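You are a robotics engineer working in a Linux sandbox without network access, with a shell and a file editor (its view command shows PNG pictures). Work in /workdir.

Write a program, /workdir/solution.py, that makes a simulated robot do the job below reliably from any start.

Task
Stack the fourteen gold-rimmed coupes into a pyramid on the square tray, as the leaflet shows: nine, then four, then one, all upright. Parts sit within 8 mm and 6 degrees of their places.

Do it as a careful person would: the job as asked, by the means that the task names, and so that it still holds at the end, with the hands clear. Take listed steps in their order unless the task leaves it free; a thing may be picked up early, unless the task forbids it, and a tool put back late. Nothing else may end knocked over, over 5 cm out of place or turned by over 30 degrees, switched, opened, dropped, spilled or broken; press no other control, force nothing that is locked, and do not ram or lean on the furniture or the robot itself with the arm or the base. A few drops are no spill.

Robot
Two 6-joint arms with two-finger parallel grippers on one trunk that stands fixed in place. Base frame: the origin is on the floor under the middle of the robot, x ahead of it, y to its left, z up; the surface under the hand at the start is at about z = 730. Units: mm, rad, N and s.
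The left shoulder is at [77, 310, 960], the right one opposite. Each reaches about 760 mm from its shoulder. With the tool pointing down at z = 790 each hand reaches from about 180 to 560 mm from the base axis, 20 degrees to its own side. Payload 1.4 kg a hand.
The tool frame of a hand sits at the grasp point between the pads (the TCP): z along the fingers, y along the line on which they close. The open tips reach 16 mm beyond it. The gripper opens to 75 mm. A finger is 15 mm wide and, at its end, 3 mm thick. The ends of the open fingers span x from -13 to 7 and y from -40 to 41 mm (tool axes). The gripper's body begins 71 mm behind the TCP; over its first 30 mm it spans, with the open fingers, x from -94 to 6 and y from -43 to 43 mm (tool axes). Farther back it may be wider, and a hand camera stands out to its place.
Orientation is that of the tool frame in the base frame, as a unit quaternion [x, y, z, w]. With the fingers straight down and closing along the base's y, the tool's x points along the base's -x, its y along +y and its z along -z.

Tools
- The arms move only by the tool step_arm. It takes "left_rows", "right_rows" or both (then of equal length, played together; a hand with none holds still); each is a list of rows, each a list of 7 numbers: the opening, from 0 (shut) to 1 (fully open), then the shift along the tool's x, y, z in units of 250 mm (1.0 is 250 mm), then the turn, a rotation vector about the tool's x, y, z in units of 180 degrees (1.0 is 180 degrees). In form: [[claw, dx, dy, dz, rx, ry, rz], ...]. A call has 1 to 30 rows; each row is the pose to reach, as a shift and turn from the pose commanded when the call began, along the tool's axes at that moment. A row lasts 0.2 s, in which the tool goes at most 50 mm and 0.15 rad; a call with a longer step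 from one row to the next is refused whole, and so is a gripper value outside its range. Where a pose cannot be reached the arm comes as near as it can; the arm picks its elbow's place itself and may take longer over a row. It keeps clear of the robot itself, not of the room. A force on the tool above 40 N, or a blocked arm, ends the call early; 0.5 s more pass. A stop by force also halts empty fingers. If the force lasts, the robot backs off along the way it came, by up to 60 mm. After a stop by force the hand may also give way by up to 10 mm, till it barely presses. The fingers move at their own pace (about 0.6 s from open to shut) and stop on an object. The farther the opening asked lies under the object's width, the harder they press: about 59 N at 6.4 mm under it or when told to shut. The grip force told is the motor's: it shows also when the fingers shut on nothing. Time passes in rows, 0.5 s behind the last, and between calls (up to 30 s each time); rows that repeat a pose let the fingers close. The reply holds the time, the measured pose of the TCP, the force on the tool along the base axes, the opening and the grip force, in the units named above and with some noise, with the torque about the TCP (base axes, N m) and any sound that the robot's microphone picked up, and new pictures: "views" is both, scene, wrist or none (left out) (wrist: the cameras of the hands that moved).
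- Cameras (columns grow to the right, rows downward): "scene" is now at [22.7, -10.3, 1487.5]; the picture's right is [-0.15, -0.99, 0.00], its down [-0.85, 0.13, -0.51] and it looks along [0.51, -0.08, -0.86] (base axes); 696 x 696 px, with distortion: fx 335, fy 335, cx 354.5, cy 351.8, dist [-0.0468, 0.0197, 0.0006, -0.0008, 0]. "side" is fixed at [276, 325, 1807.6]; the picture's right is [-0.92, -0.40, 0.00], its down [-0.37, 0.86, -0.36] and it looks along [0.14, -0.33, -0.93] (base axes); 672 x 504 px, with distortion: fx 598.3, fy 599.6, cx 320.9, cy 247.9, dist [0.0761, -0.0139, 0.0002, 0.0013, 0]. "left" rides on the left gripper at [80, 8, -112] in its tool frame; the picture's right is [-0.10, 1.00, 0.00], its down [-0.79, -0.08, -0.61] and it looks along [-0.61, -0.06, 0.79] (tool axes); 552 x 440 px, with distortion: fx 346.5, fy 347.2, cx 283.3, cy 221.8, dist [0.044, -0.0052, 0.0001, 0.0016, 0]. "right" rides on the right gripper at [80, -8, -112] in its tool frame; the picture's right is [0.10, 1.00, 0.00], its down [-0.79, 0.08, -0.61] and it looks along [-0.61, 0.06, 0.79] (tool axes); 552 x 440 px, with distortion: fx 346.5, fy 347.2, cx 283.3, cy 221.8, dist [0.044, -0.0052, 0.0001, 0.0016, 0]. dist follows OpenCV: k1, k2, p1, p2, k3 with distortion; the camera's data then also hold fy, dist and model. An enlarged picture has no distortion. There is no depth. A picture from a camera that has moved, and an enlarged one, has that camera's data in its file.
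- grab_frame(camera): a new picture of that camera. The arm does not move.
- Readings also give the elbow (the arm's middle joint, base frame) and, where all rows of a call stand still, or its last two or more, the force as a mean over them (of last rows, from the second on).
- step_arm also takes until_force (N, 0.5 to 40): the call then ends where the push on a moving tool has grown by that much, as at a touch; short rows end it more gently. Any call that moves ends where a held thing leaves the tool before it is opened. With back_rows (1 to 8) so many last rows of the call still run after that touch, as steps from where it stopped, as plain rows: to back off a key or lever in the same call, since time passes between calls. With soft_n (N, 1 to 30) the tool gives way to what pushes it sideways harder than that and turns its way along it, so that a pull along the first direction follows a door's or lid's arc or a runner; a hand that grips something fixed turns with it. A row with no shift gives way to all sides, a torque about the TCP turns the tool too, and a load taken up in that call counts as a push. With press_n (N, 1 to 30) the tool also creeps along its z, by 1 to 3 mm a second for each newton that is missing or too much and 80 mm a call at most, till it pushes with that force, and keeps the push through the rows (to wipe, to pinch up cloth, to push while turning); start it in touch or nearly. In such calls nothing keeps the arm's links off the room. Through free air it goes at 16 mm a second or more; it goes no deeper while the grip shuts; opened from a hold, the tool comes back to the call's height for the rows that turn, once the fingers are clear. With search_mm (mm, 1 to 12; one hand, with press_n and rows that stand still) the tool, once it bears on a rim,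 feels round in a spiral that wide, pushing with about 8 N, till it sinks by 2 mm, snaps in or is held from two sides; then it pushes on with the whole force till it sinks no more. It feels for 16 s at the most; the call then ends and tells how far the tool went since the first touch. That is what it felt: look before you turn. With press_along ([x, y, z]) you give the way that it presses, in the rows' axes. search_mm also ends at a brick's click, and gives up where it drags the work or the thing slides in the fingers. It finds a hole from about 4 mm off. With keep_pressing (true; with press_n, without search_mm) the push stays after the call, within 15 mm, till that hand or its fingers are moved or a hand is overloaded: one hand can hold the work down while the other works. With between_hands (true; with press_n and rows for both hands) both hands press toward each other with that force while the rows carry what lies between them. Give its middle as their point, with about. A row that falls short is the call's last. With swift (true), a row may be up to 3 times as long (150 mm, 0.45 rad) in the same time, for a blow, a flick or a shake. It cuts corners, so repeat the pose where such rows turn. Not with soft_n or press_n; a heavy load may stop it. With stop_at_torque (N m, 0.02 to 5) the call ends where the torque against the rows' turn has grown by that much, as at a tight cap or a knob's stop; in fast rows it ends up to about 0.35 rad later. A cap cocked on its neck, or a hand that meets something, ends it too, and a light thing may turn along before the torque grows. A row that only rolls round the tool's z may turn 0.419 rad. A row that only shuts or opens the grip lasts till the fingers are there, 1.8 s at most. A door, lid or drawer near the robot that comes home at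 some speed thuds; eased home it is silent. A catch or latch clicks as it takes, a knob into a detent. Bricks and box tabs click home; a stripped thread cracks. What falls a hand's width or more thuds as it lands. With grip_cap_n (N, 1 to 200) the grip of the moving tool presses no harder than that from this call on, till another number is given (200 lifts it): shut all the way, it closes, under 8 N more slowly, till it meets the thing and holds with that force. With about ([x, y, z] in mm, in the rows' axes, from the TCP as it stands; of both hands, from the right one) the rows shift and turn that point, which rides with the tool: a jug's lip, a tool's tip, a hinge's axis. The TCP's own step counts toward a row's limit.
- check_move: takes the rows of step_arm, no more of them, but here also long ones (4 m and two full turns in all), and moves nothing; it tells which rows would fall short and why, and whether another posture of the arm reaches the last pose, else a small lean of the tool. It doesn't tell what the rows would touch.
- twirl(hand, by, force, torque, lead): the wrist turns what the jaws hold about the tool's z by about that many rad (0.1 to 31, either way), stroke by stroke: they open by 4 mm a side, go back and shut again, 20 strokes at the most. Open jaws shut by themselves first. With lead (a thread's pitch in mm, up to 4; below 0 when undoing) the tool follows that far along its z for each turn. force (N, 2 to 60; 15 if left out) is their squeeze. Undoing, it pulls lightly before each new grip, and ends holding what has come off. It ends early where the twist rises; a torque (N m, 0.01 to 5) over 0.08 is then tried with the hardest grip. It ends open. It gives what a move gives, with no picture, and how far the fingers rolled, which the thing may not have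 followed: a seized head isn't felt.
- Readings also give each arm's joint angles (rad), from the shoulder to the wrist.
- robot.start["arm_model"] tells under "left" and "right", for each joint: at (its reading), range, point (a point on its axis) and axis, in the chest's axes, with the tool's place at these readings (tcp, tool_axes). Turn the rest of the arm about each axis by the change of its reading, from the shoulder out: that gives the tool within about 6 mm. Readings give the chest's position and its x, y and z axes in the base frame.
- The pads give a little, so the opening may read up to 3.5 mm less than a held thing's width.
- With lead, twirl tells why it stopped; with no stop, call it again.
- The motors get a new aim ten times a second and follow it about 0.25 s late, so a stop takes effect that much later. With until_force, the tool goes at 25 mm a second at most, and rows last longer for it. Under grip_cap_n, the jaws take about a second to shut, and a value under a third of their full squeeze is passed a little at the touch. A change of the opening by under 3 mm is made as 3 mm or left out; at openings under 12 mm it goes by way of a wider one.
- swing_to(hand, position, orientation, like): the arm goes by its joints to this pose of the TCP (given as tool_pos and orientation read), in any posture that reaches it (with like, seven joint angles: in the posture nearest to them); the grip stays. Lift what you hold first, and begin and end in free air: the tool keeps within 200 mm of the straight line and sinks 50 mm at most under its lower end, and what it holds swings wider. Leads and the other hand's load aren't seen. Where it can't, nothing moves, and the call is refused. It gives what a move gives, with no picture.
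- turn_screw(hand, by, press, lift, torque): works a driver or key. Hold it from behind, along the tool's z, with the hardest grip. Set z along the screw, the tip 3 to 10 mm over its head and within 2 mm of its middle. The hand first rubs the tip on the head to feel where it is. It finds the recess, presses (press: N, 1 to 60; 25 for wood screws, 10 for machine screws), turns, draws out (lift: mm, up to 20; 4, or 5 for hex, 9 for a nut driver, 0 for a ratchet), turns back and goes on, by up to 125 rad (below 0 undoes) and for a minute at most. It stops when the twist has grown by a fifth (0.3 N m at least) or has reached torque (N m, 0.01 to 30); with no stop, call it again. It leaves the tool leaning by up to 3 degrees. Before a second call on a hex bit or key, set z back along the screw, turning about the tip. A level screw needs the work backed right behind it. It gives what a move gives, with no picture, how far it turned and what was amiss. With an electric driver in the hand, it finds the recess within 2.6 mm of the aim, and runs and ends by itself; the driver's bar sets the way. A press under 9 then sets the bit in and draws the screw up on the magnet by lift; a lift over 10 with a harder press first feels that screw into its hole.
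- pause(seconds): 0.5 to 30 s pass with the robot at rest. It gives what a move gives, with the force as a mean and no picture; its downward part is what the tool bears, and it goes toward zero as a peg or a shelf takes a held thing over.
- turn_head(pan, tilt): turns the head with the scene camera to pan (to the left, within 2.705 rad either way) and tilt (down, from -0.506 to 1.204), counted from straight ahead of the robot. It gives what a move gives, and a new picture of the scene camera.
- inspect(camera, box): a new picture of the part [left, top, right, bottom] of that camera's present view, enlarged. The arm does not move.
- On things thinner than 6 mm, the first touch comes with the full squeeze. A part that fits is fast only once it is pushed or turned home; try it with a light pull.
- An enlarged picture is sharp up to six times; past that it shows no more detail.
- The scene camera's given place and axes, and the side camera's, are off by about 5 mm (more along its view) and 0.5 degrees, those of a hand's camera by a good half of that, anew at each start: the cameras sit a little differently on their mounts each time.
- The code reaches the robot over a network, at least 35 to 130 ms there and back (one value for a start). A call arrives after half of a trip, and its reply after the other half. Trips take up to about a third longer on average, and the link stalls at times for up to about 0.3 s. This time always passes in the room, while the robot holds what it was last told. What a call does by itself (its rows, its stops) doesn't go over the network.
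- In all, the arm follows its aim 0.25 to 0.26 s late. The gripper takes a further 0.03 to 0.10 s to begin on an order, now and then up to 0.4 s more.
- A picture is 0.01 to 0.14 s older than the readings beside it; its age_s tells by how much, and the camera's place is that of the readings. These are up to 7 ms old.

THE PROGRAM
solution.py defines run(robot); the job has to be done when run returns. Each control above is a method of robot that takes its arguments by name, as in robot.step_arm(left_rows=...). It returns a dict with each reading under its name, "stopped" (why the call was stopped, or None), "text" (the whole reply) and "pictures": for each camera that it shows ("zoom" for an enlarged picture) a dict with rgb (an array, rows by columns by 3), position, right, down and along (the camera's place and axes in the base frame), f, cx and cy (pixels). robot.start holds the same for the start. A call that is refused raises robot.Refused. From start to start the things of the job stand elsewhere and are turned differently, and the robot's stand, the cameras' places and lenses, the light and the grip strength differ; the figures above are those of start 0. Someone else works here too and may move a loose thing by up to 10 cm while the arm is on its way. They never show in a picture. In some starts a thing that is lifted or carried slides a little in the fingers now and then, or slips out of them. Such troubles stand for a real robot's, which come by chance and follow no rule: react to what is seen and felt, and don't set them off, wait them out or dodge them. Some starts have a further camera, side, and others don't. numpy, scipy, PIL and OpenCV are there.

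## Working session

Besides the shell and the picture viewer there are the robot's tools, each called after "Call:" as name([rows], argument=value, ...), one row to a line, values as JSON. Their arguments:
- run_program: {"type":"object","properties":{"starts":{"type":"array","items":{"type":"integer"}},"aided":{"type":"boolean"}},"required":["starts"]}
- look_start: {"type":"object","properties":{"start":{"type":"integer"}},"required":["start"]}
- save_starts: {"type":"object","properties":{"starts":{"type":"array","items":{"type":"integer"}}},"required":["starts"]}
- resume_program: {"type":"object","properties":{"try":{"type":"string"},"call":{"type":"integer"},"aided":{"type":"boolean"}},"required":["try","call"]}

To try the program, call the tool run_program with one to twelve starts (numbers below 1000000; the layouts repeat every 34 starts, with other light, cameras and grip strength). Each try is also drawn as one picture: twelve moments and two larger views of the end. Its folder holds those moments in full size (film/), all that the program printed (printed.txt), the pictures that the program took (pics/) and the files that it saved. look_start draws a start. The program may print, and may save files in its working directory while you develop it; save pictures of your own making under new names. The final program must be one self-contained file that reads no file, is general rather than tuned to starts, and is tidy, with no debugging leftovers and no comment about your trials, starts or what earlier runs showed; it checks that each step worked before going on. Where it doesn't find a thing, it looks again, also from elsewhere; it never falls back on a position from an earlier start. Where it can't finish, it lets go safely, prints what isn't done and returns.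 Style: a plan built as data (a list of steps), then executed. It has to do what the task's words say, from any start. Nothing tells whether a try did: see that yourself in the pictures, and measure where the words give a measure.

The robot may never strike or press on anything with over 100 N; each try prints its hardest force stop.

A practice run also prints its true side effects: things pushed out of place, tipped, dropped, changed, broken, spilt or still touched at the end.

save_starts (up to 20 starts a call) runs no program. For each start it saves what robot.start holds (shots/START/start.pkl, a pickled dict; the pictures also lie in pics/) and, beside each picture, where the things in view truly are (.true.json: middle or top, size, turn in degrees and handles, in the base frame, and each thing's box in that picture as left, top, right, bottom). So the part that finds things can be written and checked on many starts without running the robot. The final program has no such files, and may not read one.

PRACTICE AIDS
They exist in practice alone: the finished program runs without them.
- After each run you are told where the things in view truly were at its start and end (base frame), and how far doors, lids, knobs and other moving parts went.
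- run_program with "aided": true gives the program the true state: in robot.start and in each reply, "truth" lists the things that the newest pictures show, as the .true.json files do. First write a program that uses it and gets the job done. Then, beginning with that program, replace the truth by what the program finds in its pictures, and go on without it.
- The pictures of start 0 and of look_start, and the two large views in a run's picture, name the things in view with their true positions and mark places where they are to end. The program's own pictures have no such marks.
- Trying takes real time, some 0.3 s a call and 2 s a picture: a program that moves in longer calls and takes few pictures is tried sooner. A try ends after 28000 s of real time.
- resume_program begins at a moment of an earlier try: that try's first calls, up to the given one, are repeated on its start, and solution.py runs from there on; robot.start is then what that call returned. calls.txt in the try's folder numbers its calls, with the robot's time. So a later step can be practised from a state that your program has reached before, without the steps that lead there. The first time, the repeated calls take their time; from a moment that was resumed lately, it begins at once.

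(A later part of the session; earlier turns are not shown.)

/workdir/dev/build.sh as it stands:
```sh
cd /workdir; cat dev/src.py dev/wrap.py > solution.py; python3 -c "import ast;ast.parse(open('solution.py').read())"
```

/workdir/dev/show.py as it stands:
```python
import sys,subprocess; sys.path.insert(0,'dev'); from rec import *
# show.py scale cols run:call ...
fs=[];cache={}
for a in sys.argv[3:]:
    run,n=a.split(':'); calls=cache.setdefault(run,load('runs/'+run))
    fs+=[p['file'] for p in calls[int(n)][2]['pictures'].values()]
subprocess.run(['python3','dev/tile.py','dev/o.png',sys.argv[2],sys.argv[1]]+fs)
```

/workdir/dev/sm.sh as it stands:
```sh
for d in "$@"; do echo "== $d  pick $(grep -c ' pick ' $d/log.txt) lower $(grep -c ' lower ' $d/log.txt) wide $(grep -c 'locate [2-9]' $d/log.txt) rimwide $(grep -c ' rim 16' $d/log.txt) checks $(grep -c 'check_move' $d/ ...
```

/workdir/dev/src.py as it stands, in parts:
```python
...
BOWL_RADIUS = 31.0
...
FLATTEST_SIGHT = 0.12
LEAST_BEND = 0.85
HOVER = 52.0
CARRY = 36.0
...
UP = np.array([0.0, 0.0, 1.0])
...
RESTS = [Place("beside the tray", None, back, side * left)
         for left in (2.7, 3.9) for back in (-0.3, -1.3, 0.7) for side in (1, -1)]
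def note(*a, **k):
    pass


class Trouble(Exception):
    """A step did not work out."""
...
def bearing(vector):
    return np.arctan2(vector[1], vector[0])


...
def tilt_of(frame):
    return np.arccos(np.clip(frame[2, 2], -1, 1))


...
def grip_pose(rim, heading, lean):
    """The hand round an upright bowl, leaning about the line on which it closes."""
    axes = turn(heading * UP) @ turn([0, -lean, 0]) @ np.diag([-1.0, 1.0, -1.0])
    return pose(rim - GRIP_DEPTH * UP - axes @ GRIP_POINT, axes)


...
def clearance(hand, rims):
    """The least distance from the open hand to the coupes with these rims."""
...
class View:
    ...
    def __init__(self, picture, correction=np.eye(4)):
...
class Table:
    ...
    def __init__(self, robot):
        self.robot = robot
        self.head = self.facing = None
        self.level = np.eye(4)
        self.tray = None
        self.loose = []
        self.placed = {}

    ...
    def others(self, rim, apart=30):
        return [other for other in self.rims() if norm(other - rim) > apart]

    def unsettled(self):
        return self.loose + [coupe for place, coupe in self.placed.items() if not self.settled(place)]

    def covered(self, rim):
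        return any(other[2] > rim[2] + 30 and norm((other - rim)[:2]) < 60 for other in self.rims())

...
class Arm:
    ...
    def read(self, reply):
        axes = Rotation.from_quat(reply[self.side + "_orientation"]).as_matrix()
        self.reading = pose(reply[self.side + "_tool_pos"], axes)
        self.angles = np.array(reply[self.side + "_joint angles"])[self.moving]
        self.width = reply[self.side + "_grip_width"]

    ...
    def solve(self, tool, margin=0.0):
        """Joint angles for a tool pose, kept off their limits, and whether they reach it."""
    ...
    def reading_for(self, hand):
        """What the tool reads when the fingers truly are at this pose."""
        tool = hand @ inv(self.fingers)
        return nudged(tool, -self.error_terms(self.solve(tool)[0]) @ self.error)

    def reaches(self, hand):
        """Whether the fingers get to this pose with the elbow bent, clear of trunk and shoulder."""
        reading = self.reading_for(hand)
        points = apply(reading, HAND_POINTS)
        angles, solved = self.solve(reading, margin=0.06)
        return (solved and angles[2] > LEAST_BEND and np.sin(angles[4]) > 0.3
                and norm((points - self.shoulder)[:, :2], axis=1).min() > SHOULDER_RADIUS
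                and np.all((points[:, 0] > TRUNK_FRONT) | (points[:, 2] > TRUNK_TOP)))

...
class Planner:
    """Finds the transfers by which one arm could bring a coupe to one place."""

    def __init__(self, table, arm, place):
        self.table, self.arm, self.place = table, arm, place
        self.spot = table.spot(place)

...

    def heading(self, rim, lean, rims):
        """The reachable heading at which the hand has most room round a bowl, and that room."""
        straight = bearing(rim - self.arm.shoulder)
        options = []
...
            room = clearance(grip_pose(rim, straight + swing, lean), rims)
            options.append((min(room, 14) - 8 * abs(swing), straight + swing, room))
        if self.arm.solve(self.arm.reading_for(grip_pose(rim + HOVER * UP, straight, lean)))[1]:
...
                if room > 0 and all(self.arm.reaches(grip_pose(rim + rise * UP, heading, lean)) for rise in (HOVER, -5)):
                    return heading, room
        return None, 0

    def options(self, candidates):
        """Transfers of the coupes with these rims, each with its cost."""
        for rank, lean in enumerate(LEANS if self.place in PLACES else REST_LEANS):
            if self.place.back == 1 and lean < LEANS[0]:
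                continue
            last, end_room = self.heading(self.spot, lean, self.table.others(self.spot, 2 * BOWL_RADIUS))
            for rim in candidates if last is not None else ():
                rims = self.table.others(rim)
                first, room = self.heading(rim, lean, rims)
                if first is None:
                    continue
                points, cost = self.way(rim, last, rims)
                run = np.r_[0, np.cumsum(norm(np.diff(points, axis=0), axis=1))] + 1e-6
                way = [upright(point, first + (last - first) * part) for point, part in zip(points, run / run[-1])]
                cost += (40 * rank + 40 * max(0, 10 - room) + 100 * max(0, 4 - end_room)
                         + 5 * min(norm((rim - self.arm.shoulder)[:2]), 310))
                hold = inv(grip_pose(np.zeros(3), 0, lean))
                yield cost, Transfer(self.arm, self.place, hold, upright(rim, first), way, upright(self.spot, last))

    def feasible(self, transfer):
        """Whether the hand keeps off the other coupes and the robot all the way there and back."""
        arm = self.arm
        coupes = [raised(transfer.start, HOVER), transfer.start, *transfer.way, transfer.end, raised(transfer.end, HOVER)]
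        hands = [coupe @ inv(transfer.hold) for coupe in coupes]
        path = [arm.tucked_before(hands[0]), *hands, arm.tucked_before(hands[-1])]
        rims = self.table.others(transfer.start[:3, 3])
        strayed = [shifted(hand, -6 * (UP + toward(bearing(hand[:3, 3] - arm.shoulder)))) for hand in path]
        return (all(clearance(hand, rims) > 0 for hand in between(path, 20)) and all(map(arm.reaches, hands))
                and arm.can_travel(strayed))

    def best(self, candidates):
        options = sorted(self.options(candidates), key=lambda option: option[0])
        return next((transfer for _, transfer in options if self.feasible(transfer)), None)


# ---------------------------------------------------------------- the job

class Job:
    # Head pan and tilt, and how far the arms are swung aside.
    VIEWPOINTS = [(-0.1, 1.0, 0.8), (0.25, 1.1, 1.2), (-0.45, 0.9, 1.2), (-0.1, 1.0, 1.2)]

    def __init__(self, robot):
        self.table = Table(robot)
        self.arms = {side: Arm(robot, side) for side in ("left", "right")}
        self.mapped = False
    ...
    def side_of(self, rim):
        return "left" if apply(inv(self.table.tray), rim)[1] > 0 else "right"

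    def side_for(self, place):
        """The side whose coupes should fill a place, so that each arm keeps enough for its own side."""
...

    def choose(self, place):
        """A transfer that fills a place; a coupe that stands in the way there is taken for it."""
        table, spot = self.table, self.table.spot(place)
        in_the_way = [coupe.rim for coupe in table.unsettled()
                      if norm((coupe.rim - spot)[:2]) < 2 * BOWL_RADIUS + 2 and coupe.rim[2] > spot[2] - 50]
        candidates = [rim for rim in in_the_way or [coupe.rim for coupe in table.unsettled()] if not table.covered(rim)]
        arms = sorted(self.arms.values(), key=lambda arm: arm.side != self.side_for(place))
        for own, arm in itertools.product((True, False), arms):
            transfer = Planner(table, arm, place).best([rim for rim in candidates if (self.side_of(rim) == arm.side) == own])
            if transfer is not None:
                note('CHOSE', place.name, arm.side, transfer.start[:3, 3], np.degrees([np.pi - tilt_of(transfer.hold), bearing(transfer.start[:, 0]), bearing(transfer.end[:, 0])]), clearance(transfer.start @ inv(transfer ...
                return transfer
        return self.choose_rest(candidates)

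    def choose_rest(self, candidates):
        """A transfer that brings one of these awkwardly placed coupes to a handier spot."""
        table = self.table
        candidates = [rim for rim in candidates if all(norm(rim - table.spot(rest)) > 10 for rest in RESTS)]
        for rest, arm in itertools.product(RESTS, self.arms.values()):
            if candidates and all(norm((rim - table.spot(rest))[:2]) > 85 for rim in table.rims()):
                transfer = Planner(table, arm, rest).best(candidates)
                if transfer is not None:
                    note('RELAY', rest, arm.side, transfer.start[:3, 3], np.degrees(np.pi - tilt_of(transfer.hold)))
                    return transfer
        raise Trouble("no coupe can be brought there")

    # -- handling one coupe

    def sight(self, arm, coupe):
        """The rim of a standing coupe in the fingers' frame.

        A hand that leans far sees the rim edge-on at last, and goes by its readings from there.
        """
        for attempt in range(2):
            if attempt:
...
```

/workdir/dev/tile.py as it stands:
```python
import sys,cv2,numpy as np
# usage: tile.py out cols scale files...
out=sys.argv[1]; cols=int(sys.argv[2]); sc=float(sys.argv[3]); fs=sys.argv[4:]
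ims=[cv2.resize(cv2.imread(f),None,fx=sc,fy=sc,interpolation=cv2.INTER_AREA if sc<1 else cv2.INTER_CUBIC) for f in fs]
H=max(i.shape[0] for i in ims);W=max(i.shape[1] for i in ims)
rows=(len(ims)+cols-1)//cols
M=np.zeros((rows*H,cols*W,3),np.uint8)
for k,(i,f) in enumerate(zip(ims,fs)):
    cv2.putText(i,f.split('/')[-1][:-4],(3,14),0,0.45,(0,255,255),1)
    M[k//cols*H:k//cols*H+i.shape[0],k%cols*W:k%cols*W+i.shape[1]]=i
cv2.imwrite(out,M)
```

```bash
cd /workdir && python3 - <<'E'
s=open('dev/src.py').read()
def rep(a,b,n=1):
    global s
    assert s.count(a)==n,(a,s.count(a))
    s=s.replace(a,b)
rep('LEAST_BEND = 0.85\n','EASY_BEND = 0.85\nLEAST_BEND = 0.55\n')
rep('def reaches(self, hand):','def reaches(self, hand, bend=LEAST_BEND):')
rep('angles[2] > LEAST_BEND','angles[2] > bend')
rep('''    def __init__(self, table, arm, place):
        self.table, self.arm, self.place = table, arm, place
''','''    def __init__(self, table, arm, place, bend):
        self.table, self.arm, self.place, self.bend = table, arm, place, bend
''')
a=s.index('    def heading(self, rim, lean, rims):'); b=s.index('    def options(self, candidates):')
s=s[:a]+'''    def heading(self, rim, lean, rims):
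        """The reachable heading at which the hand has most room round a bowl, and that room."""
        arm = self.arm
        straight = bearing(rim - arm.shoulder)
        angles, solved = arm.solve(arm.reading_for(grip_pose(rim + HOVER * UP, straight, lean)))
        if not solved or angles[2] < self.bend:
            return None, 0
        options = []
        for swing in np.radians(np.arange(-75, 76, 3)):
            room = clearance(grip_pose(rim, straight + swing, lean), rims)
            options.append((min(room, 14) - 8 * abs(swing), straight + swing, room))
        for _, heading, room in sorted(options, reverse=True):
            hands = (grip_pose(rim + rise * UP, heading, lean) for rise in (HOVER, -5))
            if room > 0 and all(arm.reaches(hand, self.bend) for hand in hands):
                return heading, room
        return None, 0

'''+s[b:]
rep('and all(map(arm.reaches, hands))','and all(arm.reaches(hand, self.bend) for hand in hands)')
a=s.index('    def choose(self, place):'); b=s.index('    # -- handling one coupe')
s=s[:a]+'''    def choose(self, place):
        """The next transfer toward filling a place; a coupe that is in the way there is taken for it."""
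        table, spot = self.table, self.table.spot(place)
        movable = [coupe.rim for coupe in table.unsettled()]
        in_the_way = [rim for rim in movable
                      if norm((rim - spot)[:2]) < 2 * BOWL_RADIUS + 2 and rim[2] > spot[2] - 50]
        own, other = sorted(self.arms.values(), key=lambda arm: arm.side != self.side_for(place))
        pairs = (own, own), (other, other), (other, own), (own, other)
        for bend, (fetcher, placer) in itertools.product((EASY_BEND, LEAST_BEND), pairs):
            rims = [rim for rim in in_the_way or movable
                    if self.side_of(rim) == fetcher.side and not table.covered(rim)]
            planner = Planner(table, placer, place, bend)
            transfer = rims and (planner.best(rims) or planner.by_way_of_rest(rims, fetcher))
            if transfer:
                note('CHOSE' if transfer.place == place else 'RELAY', place.name, transfer.arm.side, transfer.start[:3, 3], np.degrees([np.pi - tilt_of(transfer.hold), bearing(transfer.start[:, 0]), bearing(transfer.end[:, 0])]), clearance(transfer.start @ inv(transfer.hold), table.others(transfer.start[:3, 3])), clearance(transfer.end @ inv(transfer.hold), table.others(transfer.start[:3, 3])), [w[:3, 3].round().tolist() for w in transfer.way], bend)
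                return transfer
        raise Trouble("no coupe can be brought there")

'''+s[b:]
rep('''        return next((transfer for _, transfer in options if self.feasible(transfer)), None)
''','''        return next((transfer for _, transfer in options if self.feasible(transfer)), None)

    def by_way_of_rest(self, candidates, fetcher):
        """A transfer by the fetching arm to a free spot from which the place can be reached."""
        for rest in RESTS:
            spot = self.table.spot(rest)
            if all(norm((rim - spot)[:2]) > 85 for rim in self.table.rims()) and self.best([spot]):
                transfer = Planner(self.table, fetcher, rest, self.bend).best(candidates)
                if transfer:
                    return transfer
        return None
''')
open('dev/src.py','w').write(s)
E
(python3 dev/plan_sim.py -0.07 18 20 > dev/a.txt &  python3 dev/plan_sim.py -0.11 18 20 7 > dev/b.txt; wait); cat dev/a.txt dev/b.txt; sh dev/build.sh
cat > dev/score.py <<'E'
import sys,re,numpy as np
for d in sys.argv[1:]:
    L=[l for l in open(d+'/log.txt') if 'survey' in l][-1]; P=np.array(eval(L.split('placed')[1]))
    print(d,len(P),'max',np.hypot(P[:,0],P[:,1]).max().round(1),'tilt',P[:,2].max())
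E
```

```text
18 R435/30// L473/40//1 R526/30//13 L370/35// L548/30//4 R313/30//4 L426/25// L319/30//4 R422/30//4 R576/35// R313/30//8 L472/30// R533/30//4 L635/53//RELAY R534/40//X 18
20 R513/30/13/ L467/40//1 R422/25/13/ L348/35// L437/30//4 R324/30//4 L315/25// L328/30//4 R423/30//4 R526/35// R338/30// L591/40// R450/30//4 L608/45//RELAY R553/40//X 32
18 R526/35// L473/40//1 R435/30//5 L370/35// L548/30//4 R313/30//4 L426/25// L319/30//4 R422/30//4 R576/40// R313/35// L472/35// R533/30//4 L635/53//RELAY R534/40//X 28
20 R513/30/13/ R422/40//0 R324/25//5 L467/35// L348/30/13/4 R423/30//4 L315/25// L437/30//4 R338/30//4 R526/35// R450/30//11 L328/35// L591/45//RELAY R553/40//4HIGHX L608/45//RELAY R553/40//X 51
7 R422/35// L530/35/13/4 R539/35//13 L452/35// L366/30//4 R325/30//4 L304/25// L430/30//3 R301/30//4 R428/35// R537/35//12 L496/30//10 R422/30//4 L573/45//RELAY R522/40//X 16
```

Call:
run_program(starts=[18,20,4,5,7,10,11,24])

```text
start 18: the program ran to its end; ended at 742 s after 533 calls; force stops 0; side effects: none; picture: runs/015_start18/film.png
truly, at the start (base frame, mm): square drip tray middle [497.0, -70.0, 737.0], turned -88.0 degrees; gold-rimmed coupe middle [391.0, 135.0, 774.0], turned -90.0 degrees; gold-rimmed coupe middle [496.0, 116.0, 774.0], turned -101.0 degrees; gold-rimmed coupe middle [583.0, 137.0, 774.0], turned -86.0 degrees; gold-rimmed coupe middle [373.0, 236.0, 774.0], turned -83.0 degrees; gold-rimmed coupe middle [479.0, 222.0, 774.0], turned -62.0 degrees; gold-rimmed coupe middle [688.0, 205.0, 774.0], turned -58.0 degrees; gold-rimmed coupe middle [530.0, 342.0, 774.0], turned -101.0 degrees; gold-rimmed coupe middle [370.0, -257.0, 774.0], turned -106.0 degrees; gold-rimmed coupe middle [494.0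, -268.0, 774.0], turned -101.0 degrees; gold-rimmed coupe middle [585.0, -269.0, 774.0], turned -91.0 degrees; gold-rimmed coupe middle [367.0, -361.0, 774.0], turned -71.0 degrees; gold-rimmed coupe middle [477.0, -362.0, 774.0], turned -84.0 degrees; gold-rimmed coupe middle [631.0, -377.0, 774.0], turned -99.0 degrees; gold-rimmed coupe middle [566.0, -467.0, 774.0], turned -78.0 degrees; red seal middle [445.0, -730.0, 752.0], turned -90.0 degrees
truly, at the end (base frame, mm): square drip tray middle [497.0, -70.0, 737.0], turned -88.0 degrees; gold-rimmed coupe middle [494.0, -68.0, 779.0], turned -86.0 degrees; gold-rimmed coupe middle [562.0, 0.0, 779.0], turned -168.0 degrees; gold-rimmed coupe middle [494.0, -3.0, 779.0], turned -112.0 degrees; gold-rimmed coupe middle [381.0, -24.0, 761.0], turned -134.0 degrees; gold-rimmed coupe middle [432.0, -74.0, 779.0], turned -70.0 degrees; gold-rimmed coupe middle [703.0, 207.0, 774.0], turned -53.0 degrees; gold-rimmed coupe middle [427.0, -3.0, 779.0], turned -148.0 degrees; gold-rimmed coupe middle [498.0, -138.0, 779.0], turned -67.0 degrees; gold-rimmed coupe middle [565.0, -66.0, 779.0], turned -71.0 degrees; gold-rimmed coupe middle [568.0, -135.0, 779.0], turned -32.0 degrees; gold-rimmed coupe middle [367.0, -361.0, 774.0], turned -71.0 degrees; gold-rimmed coupe middle [430.0, -141.0, 779.0], turned -31.0 degrees; gold-rimmed coupe middle [631.0, -377.0, 774.0], turned -99.0 degrees; gold-rimmed coupe middle [566.0, -467.0, 774.0], turned -78.0 degrees; red seal middle [445.0, -730.0, 752.0], turned -90.0 degrees
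set a coupe: second layer, back left: the coupe is not where it was
set a coupe: second layer, back left: the coupe is not where it was
set a coupe: second layer, back left: the coupe is not where it was
set a coupe: second layer, back left: the left arm stopped: it fell short
set a coupe: second layer, back left: the coupe is not where it was
set a coupe: second layer, back left: the left arm stopped: it fell short
Not done: set a coupe: second layer, back left; set a coupe: second layer, back right; set a coupe: second layer, front left; set a coupe: second layer, front right; set a coupe: top
real 823 cpu 58

start 20: the program ran to its end; ended at 959 s after 796 calls; force stops 0; side effects: none; picture: runs/015_start20/film.png
truly, at the start (base frame, mm): square drip tray middle [491.0, -69.0, 737.0], turned -95.0 degrees; gold-rimmed coupe middle [364.0, 131.0, 774.0], turned -88.0 degrees; gold-rimmed coupe middle [488.0, 114.0, 774.0], turned -92.0 degrees; gold-rimmed coupe middle [626.0, 129.0, 774.0], turned -75.0 degrees; gold-rimmed coupe middle [367.0, 228.0, 774.0], turned -75.0 degrees; gold-rimmed coupe middle [487.0, 207.0, 774.0], turned -71.0 degrees; gold-rimmed coupe middle [664.0, 234.0, 774.0], turned -105.0 degrees; gold-rimmed coupe middle [386.0, 340.0, 774.0], turned -89.0 degrees; gold-rimmed coupe middle [382.0, -265.0, 774.0], turned -89.0 degrees; gold-rimmed coupe middle [480.0, -261.0, 774.0], turned -84.0 degrees; gold-rimmed coupe middle [572.0, -270.0, 774.0], turned -92.0 degrees; gold-rimmed coupe middle [386.0, -388.0, 774.0], turned -111.0 degrees; gold-rimmed coupe middle [480.0, -349.0, 774.0], turned -87.0 degrees; gold-rimmed coupe middle [583.0, -357.0, 774.0], turned -81.0 degrees; gold-rimmed coupe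 middle [470.0, -486.0, 774.0], turned -122.0 degrees; red seal middle [445.0, -730.0, 752.0], turned -90.0 degrees
truly, at the end (base frame, mm): square drip tray middle [491.0, -69.0, 737.0], turned -95.0 degrees; gold-rimmed coupe middle [489.0, -67.0, 779.0], turned -84.0 degrees; gold-rimmed coupe middle [563.0, -8.0, 779.0], turned -162.0 degrees; gold-rimmed coupe middle [430.0, 101.0, 759.0], turned 43.0 degrees; gold-rimmed coupe middle [423.0, -63.0, 779.0], turned -93.0 degrees; gold-rimmed coupe middle [496.0, 1.0, 779.0], turned -103.0 degrees; gold-rimmed coupe middle [531.0, -41.0, 867.0], turned -64.0 degrees; gold-rimmed coupe middle [428.0, 6.0, 779.0], turned -144.0 degrees; gold-rimmed coupe middle [484.0, -139.0, 779.0], turned -56.0 degrees; gold-rimmed coupe middle [554.0, -144.0, 779.0], turned -23.0 degrees; gold-rimmed coupe middle [559.0, -73.0, 779.0], turned -71.0 degrees; gold-rimmed coupe middle [460.0, -32.0, 867.0], turned -80.0 degrees; gold-rimmed coupe middle [416.0, -132.0, 779.0], turned -42.0 degrees; gold-rimmed coupe middle [521.0, -105.0, 867.0], turned -18.0 degrees; gold-rimmed coupe middle [451.0, -100.0, 867.0], turned -58.0 degrees; red seal middle [445.0, -730.0, 752.0], turned -90.0 degrees
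set a coupe: front row, left: the left arm stopped: it fell short
set a coupe: second layer, back left: the left arm stopped: stopped in row 10 (left hand): the held thing left the tool; the commanded pose is now the measured one
set a coupe: second layer, front left: the coupe slid in the fingers
set a coupe: second layer, front right: another coupe has been moved
set a coupe: top: no coupe can be brought there
set a coupe: top: no coupe can be brought there
set a coupe: top: no coupe can be brought there
set a coupe: top: no coupe can be brought there
set a coupe: top: no coupe can be brought there
set a coupe: top: no coupe can be brought there
Not done: set a coupe: top
real 1197 cpu 108

start 4: the program ran to its end; ended at 682 s after 367 calls; force stops 0; side effects: none; picture: runs/015_start4/film.png
truly, at the start (base frame, mm): square drip tray middle [461.0, -51.0, 737.0], turned -96.0 degrees; gold-rimmed coupe middle [322.0, 129.0, 774.0], turned -91.0 degrees; gold-rimmed coupe middle [438.0, 136.0, 774.0], turned -96.0 degrees; gold-rimmed coupe middle [553.0, 129.0, 774.0], turned -95.0 degrees; gold-rimmed coupe middle [335.0, 245.0, 774.0], turned -80.0 degrees; gold-rimmed coupe middle [443.0, 223.0, 774.0], turned -99.0 degrees; gold-rimmed coupe middle [568.0, 247.0, 774.0], turned -75.0 degrees; gold-rimmed coupe middle [504.0, 342.0, 774.0], turned -87.0 degrees; gold-rimmed coupe middle [339.0, -242.0, 774.0], turned -91.0 degrees; gold-rimmed coupe middle [425.0, -263.0, 774.0], turned -94.0 degrees; gold-rimmed coupe middle [528.0, -244.0, 774.0], turned -103.0 degrees; gold-rimmed coupe middle [298.0, -341.0, 774.0], turned -120.0 degrees; gold-rimmed coupe middle [395.0, -345.0, 774.0], turned -87.0 degrees; gold-rimmed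 coupe middle [544.0, -361.0, 774.0], turned -77.0 degrees; gold-rimmed coupe middle [344.0, -442.0, 774.0], turned -96.0 degrees; riser tube middle [519.0, -690.0, 825.0], turned -90.0 degrees
truly, at the end (base frame, mm): square drip tray middle [461.0, -51.0, 737.0], turned -96.0 degrees; gold-rimmed coupe middle [392.0, -43.0, 779.0], turned -93.0 degrees; gold-rimmed coupe middle [536.0, 9.0, 779.0], turned -153.0 degrees; gold-rimmed coupe middle [468.0, 17.0, 779.0], turned -128.0 degrees; gold-rimmed coupe middle [459.0, -51.0, 779.0], turned -105.0 degrees; gold-rimmed coupe middle [401.0, 25.0, 779.0], turned -138.0 degrees; gold-rimmed coupe middle [498.0, -22.0, 867.0], turned -105.0 degrees; gold-rimmed coupe middle [430.0, -14.0, 867.0], turned -126.0 degrees; gold-rimmed coupe middle [528.0, -58.0, 779.0], turned -76.0 degrees; gold-rimmed coupe middle [455.0, -118.0, 779.0], turned -73.0 degrees; gold-rimmed coupe middle [389.0, -111.0, 779.0], turned -71.0 degrees; gold-rimmed coupe middle [520.0, -127.0, 779.0], turned -25.0 degrees; gold-rimmed coupe middle [423.0, -81.0, 867.0], turned -42.0 degrees; gold-rimmed coupe middle [490.0, -88.0, 867.0], turned -15.0 degrees; gold-rimmed coupe middle [460.0, -52.0, 955.0], turned -40.0 degrees; red seal middle [395.0, -730.0, 752.0], turned -90.0 degrees
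set a coupe: middle row, right: the coupe is not where it was
set a coupe: top: another coupe has been moved
set a coupe: top: another coupe has been moved
The pyramid stands.
real 712 cpu 48

start 5: the program ran to its end; ended at 610 s after 321 calls; force stops 0; side effects: none; picture: runs/015_start5/film.png
truly, at the start (base frame, mm): square drip tray middle [470.0, -67.0, 737.0], turned -84.0 degrees; gold-rimmed coupe middle [324.0, 135.0, 774.0], turned -93.0 degrees; gold-rimmed coupe middle [409.0, 140.0, 774.0], turned -95.0 degrees; gold-rimmed coupe middle [537.0, 129.0, 774.0], turned -74.0 degrees; gold-rimmed coupe middle [314.0, 264.0, 774.0], turned -100.0 degrees; gold-rimmed coupe middle [451.0, 234.0, 774.0], turned -87.0 degrees; gold-rimmed coupe middle [542.0, 257.0, 774.0], turned -107.0 degrees; gold-rimmed coupe middle [448.0, 319.0, 774.0], turned -84.0 degrees; gold-rimmed coupe middle [306.0, -247.0, 774.0], turned -100.0 degrees; gold-rimmed coupe middle [407.0, -253.0, 774.0], turned -79.0 degrees; gold-rimmed coupe middle [552.0, -259.0, 774.0], turned -80.0 degrees; gold-rimmed coupe middle [329.0, -358.0, 774.0], turned -79.0 degrees; gold-rimmed coupe middle [422.0, -364.0, 774.0], turned -95.0 degrees; gold-rimmed coupe middle [559.0, -352.0, 774.0], turned -100.0 degrees; gold-rimmed coupe middle [450.0, -451.0, 774.0], turned -95.0 degrees; riser tube middle [520.0, -690.0, 825.0], turned -90.0 degrees
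truly, at the end (base frame, mm): square drip tray middle [470.0, -67.0, 737.0], turned -84.0 degrees; gold-rimmed coupe middle [403.0, -74.0, 779.0], turned -81.0 degrees; gold-rimmed coupe middle [469.0, -68.0, 779.0], turned -91.0 degrees; gold-rimmed coupe middle [532.0, 8.0, 779.0], turned -110.0 degrees; gold-rimmed coupe middle [462.0, 1.0, 779.0], turned -105.0 degrees; gold-rimmed coupe middle [395.0, -4.0, 779.0], turned -129.0 degrees; gold-rimmed coupe middle [499.0, -31.0, 867.0], turned -140.0 degrees; gold-rimmed coupe middle [434.0, -37.0, 867.0], turned -105.0 degrees; gold-rimmed coupe middle [538.0, -61.0, 779.0], turned -109.0 degrees; gold-rimmed coupe middle [412.0, -140.0, 779.0], turned -35.0 degrees; gold-rimmed coupe middle [545.0, -127.0, 779.0], turned -17.0 degrees; gold-rimmed coupe middle [477.0, -135.0, 779.0], turned -14.0 degrees; gold-rimmed coupe middle [439.0, -106.0, 867.0], turned -36.0 degrees; gold-rimmed coupe middle [507.0, -98.0, 867.0], turned -24.0 degrees; gold-rimmed coupe middle [469.0, -68.0, 955.0], turned -43.0 degrees; red seal middle [395.0, -730.0, 752.0], turned -90.0 degrees
The pyramid stands.
real 619 cpu 41

start 7: the program ran to its end; ended at 681 s after 363 calls; force stops 0; side effects: none; picture: runs/015_start7/film.png
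truly, at the start (base frame, mm): square drip tray middle [491.0, -64.0, 737.0], turned -84.0 degrees; gold-rimmed coupe middle [382.0, 127.0, 774.0], turned -56.0 degrees; gold-rimmed coupe middle [474.0, 120.0, 774.0], turned -88.0 degrees; gold-rimmed coupe middle [560.0, 124.0, 774.0], turned -99.0 degrees; gold-rimmed coupe middle [360.0, 255.0, 774.0], turned -105.0 degrees; gold-rimmed coupe middle [484.0, 231.0, 774.0], turned -94.0 degrees; gold-rimmed coupe middle [628.0, 225.0, 774.0], turned -101.0 degrees; gold-rimmed coupe middle [554.0, 338.0, 774.0], turned -93.0 degrees; gold-rimmed coupe middle [382.0, -258.0, 774.0], turned -113.0 degrees; gold-rimmed coupe middle [480.0, -262.0, 774.0], turned -107.0 degrees; gold-rimmed coupe middle [596.0, -247.0, 774.0], turned -101.0 degrees; gold-rimmed coupe middle [349.0, -385.0, 774.0], turned -65.0 degrees; gold-rimmed coupe middle [484.0, -356.0, 774.0], turned -91.0 degrees; gold-rimmed coupe middle [589.0, -391.0, 774.0], turned -62.0 degrees; gold-rimmed coupe middle [440.0, -483.0, 774.0], turned -72.0 degrees; red seal middle [445.0, -730.0, 752.0], turned -90.0 degrees
truly, at the end (base frame, mm): square drip tray middle [491.0, -64.0, 737.0], turned -84.0 degrees; gold-rimmed coupe middle [483.0, 4.0, 779.0], turned -66.0 degrees; gold-rimmed coupe middle [492.0, -65.0, 779.0], turned -90.0 degrees; gold-rimmed coupe middle [551.0, 11.0, 779.0], turned -131.0 degrees; gold-rimmed coupe middle [415.0, -3.0, 779.0], turned -137.0 degrees; gold-rimmed coupe middle [423.0, -71.0, 779.0], turned -109.0 degrees; gold-rimmed coupe middle [521.0, -27.0, 867.0], turned -128.0 degrees; gold-rimmed coupe middle [452.0, -34.0, 867.0], turned -119.0 degrees; gold-rimmed coupe middle [497.0, -132.0, 779.0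], turned -70.0 degrees; gold-rimmed coupe middle [560.0, -58.0, 779.0], turned -87.0 degrees; gold-rimmed coupe middle [564.0, -124.0, 779.0], turned -36.0 degrees; gold-rimmed coupe middle [460.0, -101.0, 867.0], turned 2.0 degrees; gold-rimmed coupe middle [430.0, -139.0, 779.0], turned -30.0 degrees; gold-rimmed coupe middle [528.0, -94.0, 867.0], turned 13.0 degrees; gold-rimmed coupe middle [440.0, -483.0, 774.0], turned -72.0 degrees; red seal middle [445.0, -730.0, 752.0], turned -90.0 degrees
set a coupe: top: another coupe has been moved
set a coupe: top: another coupe has been moved
set a coupe: top: another coupe has been moved
set a coupe: top: another coupe has been moved
set a coupe: top: another coupe has been moved
set a coupe: top: another coupe has been moved
Not done: set a coupe: top
real 673 cpu 43

start 10: the program ran to its end; ended at 642 s after 335 calls; force stops 0; side effects: none; picture: runs/015_start10/film.png
truly, at the start (base frame, mm): square drip tray middle [446.0, -77.0, 737.0], turned -94.0 degrees; gold-rimmed coupe middle [289.0, 125.0, 774.0], turned -95.0 degrees; gold-rimmed coupe middle [409.0, 125.0, 774.0], turned -93.0 degrees; gold-rimmed coupe middle [613.0, 132.0, 774.0], turned -67.0 degrees; gold-rimmed coupe middle [314.0, 220.0, 774.0], turned -107.0 degrees; gold-rimmed coupe middle [429.0, 216.0, 774.0], turned -100.0 degrees; gold-rimmed coupe middle [521.0, 151.0, 774.0], turned -80.0 degrees; gold-rimmed coupe middle [560.0, 328.0, 774.0], turned -106.0 degrees; gold-rimmed coupe middle [337.0, -258.0, 774.0], turned -88.0 degrees; gold-rimmed coupe middle [448.0, -268.0, 774.0], turned -93.0 degrees; gold-rimmed coupe middle [573.0, -262.0, 774.0], turned -86.0 degrees; gold-rimmed coupe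 middle [289.0, -343.0, 774.0], turned -95.0 degrees; gold-rimmed coupe middle [449.0, -361.0, 774.0], turned -78.0 degrees; gold-rimmed coupe middle [545.0, -349.0, 774.0], turned -75.0 degrees; gold-rimmed coupe middle [426.0, -460.0, 774.0], turned -64.0 degrees; red seal middle [395.0, -730.0, 752.0], turned -90.0 degrees
truly, at the end (base frame, mm): square drip tray middle [446.0, -77.0, 737.0], turned -94.0 degrees; gold-rimmed coupe middle [447.0, -77.0, 779.0], turned -73.0 degrees; gold-rimmed coupe middle [378.0, -73.0, 779.0], turned -109.0 degrees; gold-rimmed coupe middle [481.0, -47.0, 867.0], turned -89.0 degrees; gold-rimmed coupe middle [452.0, -11.0, 779.0], turned -124.0 degrees; gold-rimmed coupe middle [384.0, -2.0, 779.0], turned -136.0 degrees; gold-rimmed coupe middle [517.0, -16.0, 779.0], turned -126.0 degrees; gold-rimmed coupe middle [560.0, 328.0, 774.0], turned -106.0 degrees; gold-rimmed coupe middle [514.0, -81.0, 779.0], turned -71.0 degrees; gold-rimmed coupe middle [443.0, -146.0, 779.0], turned -55.0 degrees; gold-rimmed coupe middle [479.0, -116.0, 867.0], turned -7.0 degrees; gold-rimmed coupe middle [509.0, -150.0, 779.0], turned 15.0 degrees; gold-rimmed coupe middle [373.0, -142.0, 779.0], turned -28.0 degrees; gold-rimmed coupe middle [545.0, -349.0, 774.0], turned -75.0 degrees; gold-rimmed coupe middle [426.0, -460.0, 774.0], turned -64.0 degrees; red seal middle [395.0, -730.0, 752.0], turned -90.0 degrees
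set a coupe: second layer, front left: another coupe has been moved
set a coupe: second layer, front left: another coupe has been moved
set a coupe: second layer, front left: another coupe has been moved
set a coupe: second layer, front left: another coupe has been moved
set a coupe: second layer, front left: another coupe has been moved
set a coupe: second layer, front left: another coupe has been moved
Not done: set a coupe: second layer, front left; set a coupe: second layer, front right; set a coupe: top
real 636 cpu 45

start 11: the program ran to its end; ended at 612 s after 324 calls; force stops 0; side effects: none; picture: runs/015_start11/film.png
truly, at the start (base frame, mm): square drip tray middle [394.0, -12.0, 737.0], turned -85.0 degrees; gold-rimmed coupe middle [280.0, 165.0, 774.0], turned -95.0 degrees; gold-rimmed coupe middle [374.0, 165.0, 774.0], turned -86.0 degrees; gold-rimmed coupe middle [461.0, 182.0, 774.0], turned -104.0 degrees; gold-rimmed coupe middle [262.0, 265.0, 774.0], turned -95.0 degrees; gold-rimmed coupe middle [368.0, 271.0, 774.0], turned -100.0 degrees; gold-rimmed coupe middle [468.0, 274.0, 774.0], turned -94.0 degrees; gold-rimmed coupe middle [474.0, 374.0, 774.0], turned -105.0 degrees; gold-rimmed coupe middle [277.0, -211.0, 774.0], turned -77.0 degrees; gold-rimmed coupe middle [370.0, -209.0, 774.0], turned -100.0 degrees; gold-rimmed coupe middle [471.0, -207.0, 774.0], turned -87.0 degrees; gold-rimmed coupe middle [271.0, -333.0, 774.0], turned -74.0 degrees; gold-rimmed coupe middle [358.0, -314.0, 774.0], turned -92.0 degrees; gold-rimmed coupe middle [527.0, -327.0, 774.0], turned -79.0 degrees; gold-rimmed coupe middle [420.0, -403.0, 774.0], turned -111.0 degrees; riser tube middle [470.0, -640.0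, 825.0], turned -90.0 degrees
truly, at the end (base frame, mm): square drip tray middle [394.0, -12.0, 737.0], turned -85.0 degrees; gold-rimmed coupe middle [454.0, 61.0, 779.0], turned -99.0 degrees; gold-rimmed coupe middle [389.0, 55.0, 779.0], turned -109.0 degrees; gold-rimmed coupe middle [327.0, -17.0, 779.0], turned -116.0 degrees; gold-rimmed coupe middle [392.0, -10.0, 779.0], turned -51.0 degrees; gold-rimmed coupe middle [319.0, 51.0, 779.0], turned -135.0 degrees; gold-rimmed coupe middle [424.0, 25.0, 867.0], turned -127.0 degrees; gold-rimmed coupe middle [357.0, 18.0, 867.0], turned -138.0 degrees; gold-rimmed coupe middle [461.0, -6.0, 779.0], turned -91.0 degrees; gold-rimmed coupe middle [400.0, -80.0, 779.0], turned -63.0 degrees; gold-rimmed coupe middle [431.0, -40.0, 867.0], turned -33.0 degrees; gold-rimmed coupe middle [466.0, -73.0, 779.0], turned -58.0 degrees; gold-rimmed coupe middle [333.0, -87.0, 779.0], turned -40.0 degrees; gold-rimmed coupe middle [393.0, -13.0, 955.0], turned -35.0 degrees; gold-rimmed coupe middle [363.0, -48.0, 867.0], turned -45.0 degrees; riser tube middle [470.0, -640.0, 825.0], turned -90.0 degrees
The pyramid stands.
real 633 cpu 44

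start 24: the program ran to its end; ended at 624 s after 328 calls; force stops 0; side effects: none; picture: runs/015_start24/film.png
truly, at the start (base frame, mm): square drip tray middle [398.0, -28.0, 737.0], turned -84.0 degrees; gold-rimmed coupe middle [260.0, 186.0, 774.0], turned -90.0 degrees; gold-rimmed coupe middle [340.0, 153.0, 774.0], turned -90.0 degrees; gold-rimmed coupe middle [452.0, 166.0, 774.0], turned -110.0 degrees; gold-rimmed coupe middle [285.0, 299.0, 774.0], turned -70.0 degrees; gold-rimmed coupe middle [384.0, 285.0, 774.0], turned -89.0 degrees; gold-rimmed coupe middle [521.0, 306.0, 774.0], turned -98.0 degrees; gold-rimmed coupe middle [421.0, 373.0, 774.0], turned -94.0 degrees; gold-rimmed coupe middle [246.0, -218.0, 774.0], turned -87.0 degrees; gold-rimmed coupe middle [400.0, -217.0, 774.0], turned -79.0 degrees; gold-rimmed coupe middle [493.0, -220.0, 774.0], turned -84.0 degrees; gold-rimmed coupe middle [255.0, -319.0, 774.0], turned -95.0 degrees; gold-rimmed coupe middle [384.0, -307.0, 774.0], turned -92.0 degrees; gold-rimmed coupe middle [534.0, -332.0, 774.0], turned -99.0 degrees; gold-rimmed coupe middle [315.0, -415.0, 774.0], turned -117.0 degrees; riser tube middle [469.0, -639.0, 825.0], turned -90.0 degrees
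truly, at the end (base frame, mm): square drip tray middle [398.0, -28.0, 737.0], turned -84.0 degrees; gold-rimmed coupe middle [457.0, 48.0, 779.0], turned -77.0 degrees; gold-rimmed coupe middle [398.0, -26.0, 779.0], turned -82.0 degrees; gold-rimmed coupe middle [333.0, -35.0, 779.0], turned -109.0 degrees; gold-rimmed coupe middle [390.0, 40.0, 779.0], turned -162.0 degrees; gold-rimmed coupe middle [322.0, 34.0, 779.0], turned -123.0 degrees; gold-rimmed coupe middle [428.0, 9.0, 867.0], turned -137.0 degrees; gold-rimmed coupe middle [359.0, 3.0, 867.0], turned -126.0 degrees; gold-rimmed coupe middle [466.0, -20.0, 779.0], turned -135.0 degrees; gold-rimmed coupe middle [406.0, -96.0, 779.0], turned -20.0 degrees; gold-rimmed coupe middle [435.0, -59.0, 867.0], turned -26.0 degrees; gold-rimmed coupe middle [472.0, -88.0, 779.0], turned 43.0 degrees; gold-rimmed coupe middle [371.0, -64.0, 867.0], turned -42.0 degrees; gold-rimmed coupe middle [397.0, -29.0, 955.0], turned -57.0 degrees; gold-rimmed coupe middle [338.0, -104.0, 779.0], turned -31.0 degrees; riser tube middle [469.0, -639.0, 825.0], turned -90.0 degrees
The pyramid stands.
real 665 cpu 47
```

```bash
cd /workdir; N=14 sh dev/sm.sh runs/015_start{18,20} | cut -c1-200; grep "CHOSE\|RELAY" runs/015_start18/log.txt | cut -c1-120 | head -13; grep "survey" runs/015_start18/log.txt | cut -c1-30 | head -14 | tr '\n' ' '
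```

```text
== runs/015_start18  pick 46 lower 75 wide 3 rimwide 11 checks 18  left [ 3.75 -2.25 -1.5 ] 0.82  right [-1.25 -2.5   2.75] 0.8 
[59 102s] SLID [-12.9   -0.34  -9.64] [-10.48   0.06 -12.01] [-0.09 -0.28  0.08]
[78 140s] SLID [-9.54 -1.37 -9.82] [-7.12 -0.09 -3.64] [-0.26 -1.83  0.14]
[192 352s] SLID [-11.36  -0.05  -9.07] [-30.27   0.58  -1.06] [ 1.49 16.14 -1.24]
[194 361s] NORIM
[195 362s] NORIM
[196 364s] NORIM
[197 366s] NORIM
[198 368s] NORIM
[199 370s] NORIM
[200 371s] NORIM
[201 373s] NORIM
[202 374s] NORIM
[203 376s] NORIM
[255 416s] SLID [-8.4  -0.88 -6.45] [-11.71   0.26  -9.37] [ 0.11 -0.23 -0.06]
== runs/015_start20  pick 55 lower 82 wide 4 rimwide 6 checks 43  left [ 2.25  0.   -7.25] 0.8  right [-4.25  0.25  5.5 ] 0.79 
[58 107s] NORIM
[59 111s] NORIM
[60 113s] NORIM
[61 115s] NORIM
[62 117s] NORIM
[63 118s] NORIM
[64 120s] NORIM
[65 121s] NORIM
[66 123s] NORIM
[67 124s] NORIM
[68 126s] NORIM
[69 127s] NORIM
[123 234s] SLID [-10.66   0.7   -7.72] [-13.14   0.09  -9.35] [-0.07  0.04  0.04]
[189 363s] SLID [-13.43   0.07  -8.33] [-34.95   1.11  -2.81] [-0.01  7.62  0.08]
[35 51s] CHOSE back row, middle right [ 498.16 -265.31  823.68] [25.   -4.47 24.73] 14.79 84.87 [[498.0, -265.0, 860.0],
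[53 87s] CHOSE back row, left left [501.3  117.46 823.68] [ 40.    25.52 -39.49] 16.04 1.32 [[501.0, 117.0, 860.0], [562
[72 124s] CHOSE back row, right right [ 589.62 -266.34  823.68] [25.    3.64 63.08] 31.77 15.25 [[590.0, -266.0, 860.0],
[95 168s] CHOSE middle row, middle left [396.3  136.94 823.68] [ 35.   -34.88 -30.83] 14.02 14.04 [[396.0, 137.0, 860.0]
[116 208s] CHOSE middle row, left left [588.06 138.58 823.68] [ 30.  -17.  -43.4] 20.12 2.15 [[588.0, 139.0, 860.0], [56
[144 257s] CHOSE middle row, right right [ 374.6  -253.99  823.68] [25.    8.32 47.35] 16.5 3.99 [[375.0, -254.0, 860.0]
[164 295s] CHOSE front row, middle left [484.81 223.66 823.68] [ 25.   -10.19 -20.73] 31.77 14.81 [[485.0, 224.0, 860.0]
[183 332s] CHOSE front row, left left [378.89 237.85 823.68] [ 30.   -11.03 -42.19] 87.14 4.29 [[379.0, 238.0, 860.0], [
[248 398s] CHOSE front row, left left [535.51 343.88 823.68] [ 30.     5.28 -42.21] 101.44 4.31 [[536.0, 344.0, 860.0], 
[285 453s] CHOSE front row, right right [ 478.64 -356.81  823.68] [25.   -7.72 44.68] 31.77 2.47 [[479.0, -357.0, 860.0]
[317 499s] CHOSE second layer, back left left [381.08 -54.29 918.77] [ 40.   -47.83 -35.07] 58.98 56.89 [[381.0, -54.0, 
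[340 528s] CHOSE second layer, back left left [381.01 -54.24 918.68] [ 40.   -47.84 -35.07] 58.89 56.89 [[381.0, -54.0, 
[363 557s] CHOSE second layer, back left left [381.05 -54.3  918.75] [ 40.   -47.84 -35.07] 58.96 56.89 [[381.0, -54.0, 
[12 8s] survey loose 14 placed [23 30s] survey loose 14 place [34 51s] survey loose 14 place [52 87s] survey loose 13 place [71 124s] survey loose 12 plac [94 168s] survey loose 11 plac [115 208s] survey loose 10 pla [143 257s] survey loose 9 plac [163 295s] survey loose 8 plac [182 332s] survey loose 7 plac [215 385s] survey loose 6 plac [227 392s] survey loose 6 plac [237 396s] survey loose 6 plac [247 398s] survey loose 6 plac 
```

```bash
cd /workdir && awk -F'[[ ]' '$2>=189 && $2<=206' runs/015_start18/log.txt | grep -v "locate\|NORIM" | cut -c1-170 | head -24; echo; awk -F'[[ ]' '$2>=186 && $2<=262' runs/015_start20/log.txt | grep -v "locate\|rim 1 \|survey\|view_tray\|pick\|check_move" | cut -c1-190 | head -50; python3 dev/show.py 0.6 4 015_start18:{190,192,193,203} 015_start20:{188,189,190,62}
```

```text
[190 347s]   width 59.1
[191 349s]    rim 1 0.96 [-0.09  1.23  0.12] [-0.12 -0.05  0.07]
[191 349s]   carry [-2.23  0.97 -6.89] 0.64 held [-11.36  -0.05  -9.07] 59.1
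[192 352s]    rim 16 0.57 [-18.91   0.64   8.01] [ 1.49 16.14 -1.24]
[192 352s] SLID [-11.36  -0.05  -9.07] [-30.27   0.58  -1.06] [ 1.49 16.14 -1.24]
[192 352s]   carry [18.01  2.71 -7.18] 18.83 held [-30.27   0.58  -1.06] 59.1
[194 361s]   lower 16 [-1.32 -7.74 17.3 ] [-1.86  0.22 -1.43] held [-30.27   0.58  -1.06] lag [-3.36  8.35 -9.48]
[195 362s]   lower 16 [-1.3  -7.18 17.26] [-1.15 -0.23 -0.73] held [-30.27   0.58  -1.06] lag [-7.95  5.1  -8.6 ]
[196 364s]   lower 16 [-0.77 -2.84 17.46] [-0.17 -0.38 -0.04] held [-30.27   0.58  -1.06] lag [-9.9   4.05 -7.43]
[197 366s]   lower 16 [ 0.92  0.37 17.06] [ 0.1  -0.22 -0.02] held [-30.27   0.58  -1.06] lag [-8.9   3.63 -6.2 ]
[198 368s]   lower 4.5 [ 5.95  2.06 11.17] [ 0.24 -1.15  0.15] held [-30.27   0.58  -1.06] lag [-2.97  0.86 -0.42]
[199 370s]   lower 4.5 [ 5.53  2.47 10.92] [ 0.31 -1.78  0.18] held [-30.27   0.58  -1.06] lag [ 2.28 -2.38  5.24]
[200 371s]   lower 4.5 [1.3  2.24 3.32] [ 0.14 -0.11  0.13] held [-30.27   0.58  -1.06] lag [ 4.3  -1.69  4.24]
[201 373s]   lower 4.5 [-0.51 -0.92  2.02] [ 0.17  0.32 -0.04] held [-30.27   0.58  -1.06] lag [ 3.4  -2.13  2.12]
[202 374s]   lower 4.5 [-1.5  -0.92  1.05] [ 0.    0.65 -0.03] held [-30.27   0.58  -1.06] lag [ 2.17 -1.02 -0.94]
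[203 376s]   lower -1 [-1.52 -0.77  0.95] [-0.12  0.46 -0.13] held [-30.27   0.58  -1.06] lag [ 0.56 -0.11  0.94]

[186 356s]   carry [-3.64 -1.73 -7.95] 1.47 held [-11.6    0.19 -10.28] 60.5
[187 359s]   carry [ 0.99  4.07 -8.04] 1.36 held [-12.95   0.07  -8.74] 60.5
[188 361s]   carry [-1.51  2.   -2.07] 0.09 held [-13.43   0.07  -8.33] 60.5
[189 363s]    rim 16 0.65 [-21.52   1.04   5.52] [-0.01  7.62  0.08]
[189 363s] SLID [-13.43   0.07  -8.33] [-34.95   1.11  -2.81] [-0.01  7.62  0.08]
[189 363s]   lower 16 [18.3  -0.31 21.64] [ 0.12  8.16 -0.16] held [-34.95   1.11  -2.81] lag [-4.65  4.34 -3.  ]
[190 368s] NORIM
[190 368s]   lower 16 [ 2.28 -2.   14.79] [ 0.21  0.45 -0.38] held [-34.95   1.11  -2.81] lag [-3.73  2.12 -5.2 ]
[191 370s] NORIM
[191 370s]   lower 16 [ 1.47 -1.03 15.32] [ 0.06  0.48 -0.02] held [-34.95   1.11  -2.81] lag [-3.54  1.   -5.82]
[192 372s] NORIM
[192 372s]   lower 4.5 [ 1.39  1.02 12.41] [ 0.07 -1.59  0.14] held [-34.95   1.11  -2.81] lag [-2.24 -1.09  1.6 ]
[193 374s] NORIM
[193 374s]   lower 4.5 [ 4.    1.69 12.01] [-0.08 -1.76  0.07] held [-34.95   1.11  -2.81] lag [ 3.12 -3.3   7.95]
[194 376s] NORIM
[194 376s]   lower 4.5 [ 5.23  1.25 11.81] [ 0.16 -2.01 -0.02] held [-34.95   1.11  -2.81] lag [ 7.63 -7.68 13.83]
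[195 377s] TROUBLE deliver the left arm stopped: it fell short 60.5
[196 379s] NORIM
[196 379s]   carry [ -4.47   5.45 -21.  ] 3.41 held [-34.95   1.11  -2.81] 60.5
[197 381s] NORIM
[197 381s]   carry [-15.29  -5.23 -17.57] 4.09 held [-34.95   1.11  -2.81] 60.2
[242 409s] TROUBLE set a coupe: front row, left the left arm stopped: it fell short
[243 409s] CHOSE front row, left left [383.29 338.53 809.52] [ 30.     6.78 -48.07] 197.37 3.23 [[383.0, 339.0, 846.0], [422.0, 7.0, 846.0]] 0.85
[248 423s]   width 60.2
[249 425s] NOLOCATE 0 0.0
[249 425s]   carry [-2.19 -0.77 -5.36] 0.67 held [-10.29   0.    -8.51] 60.2
[250 430s]   carry [ 3.87  2.32 -2.22] 0.3 held [-10.96  -0.18  -7.58] 60.2
[251 432s]   lower 16 [-0.9   2.38 14.45] [-0.17  0.4  -0.01] held [-11.45  -0.05  -7.13] lag [ 3.06  4.18 -1.52]
[252 433s]   lower 16 [ 0.72 -0.87 13.85] [ 0.14 -0.04 -0.41] held [-11.28  -0.21  -7.27] lag [ 3.15  3.28 -4.02]
[253 435s]   lower 4.5 [ 1.48 -0.96  7.81] [ 0.13 -0.44 -0.41] held [-11.11  -0.07  -7.45] lag [ 4.04  1.71 -0.67]
[254 437s]   lower 4.5 [ 0.57 -1.61  4.45] [-0.18 -0.   -0.12] held [-11.51  -0.16  -6.95] lag [ 3.53  1.54 -0.6 ]
[255 438s]   lower 4.5 [ 0.08 -0.69  3.65] [-0.27  0.03  0.13] held [-11.41  -0.2   -7.06] lag [ 3.2   1.33 -1.66]
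[256 439s]   lower -1 [ 0.1  -0.3   0.92] [-0.25 -0.15  0.16] held [-11.48  -0.14  -7.15] lag [2.89 0.47 0.49]
```

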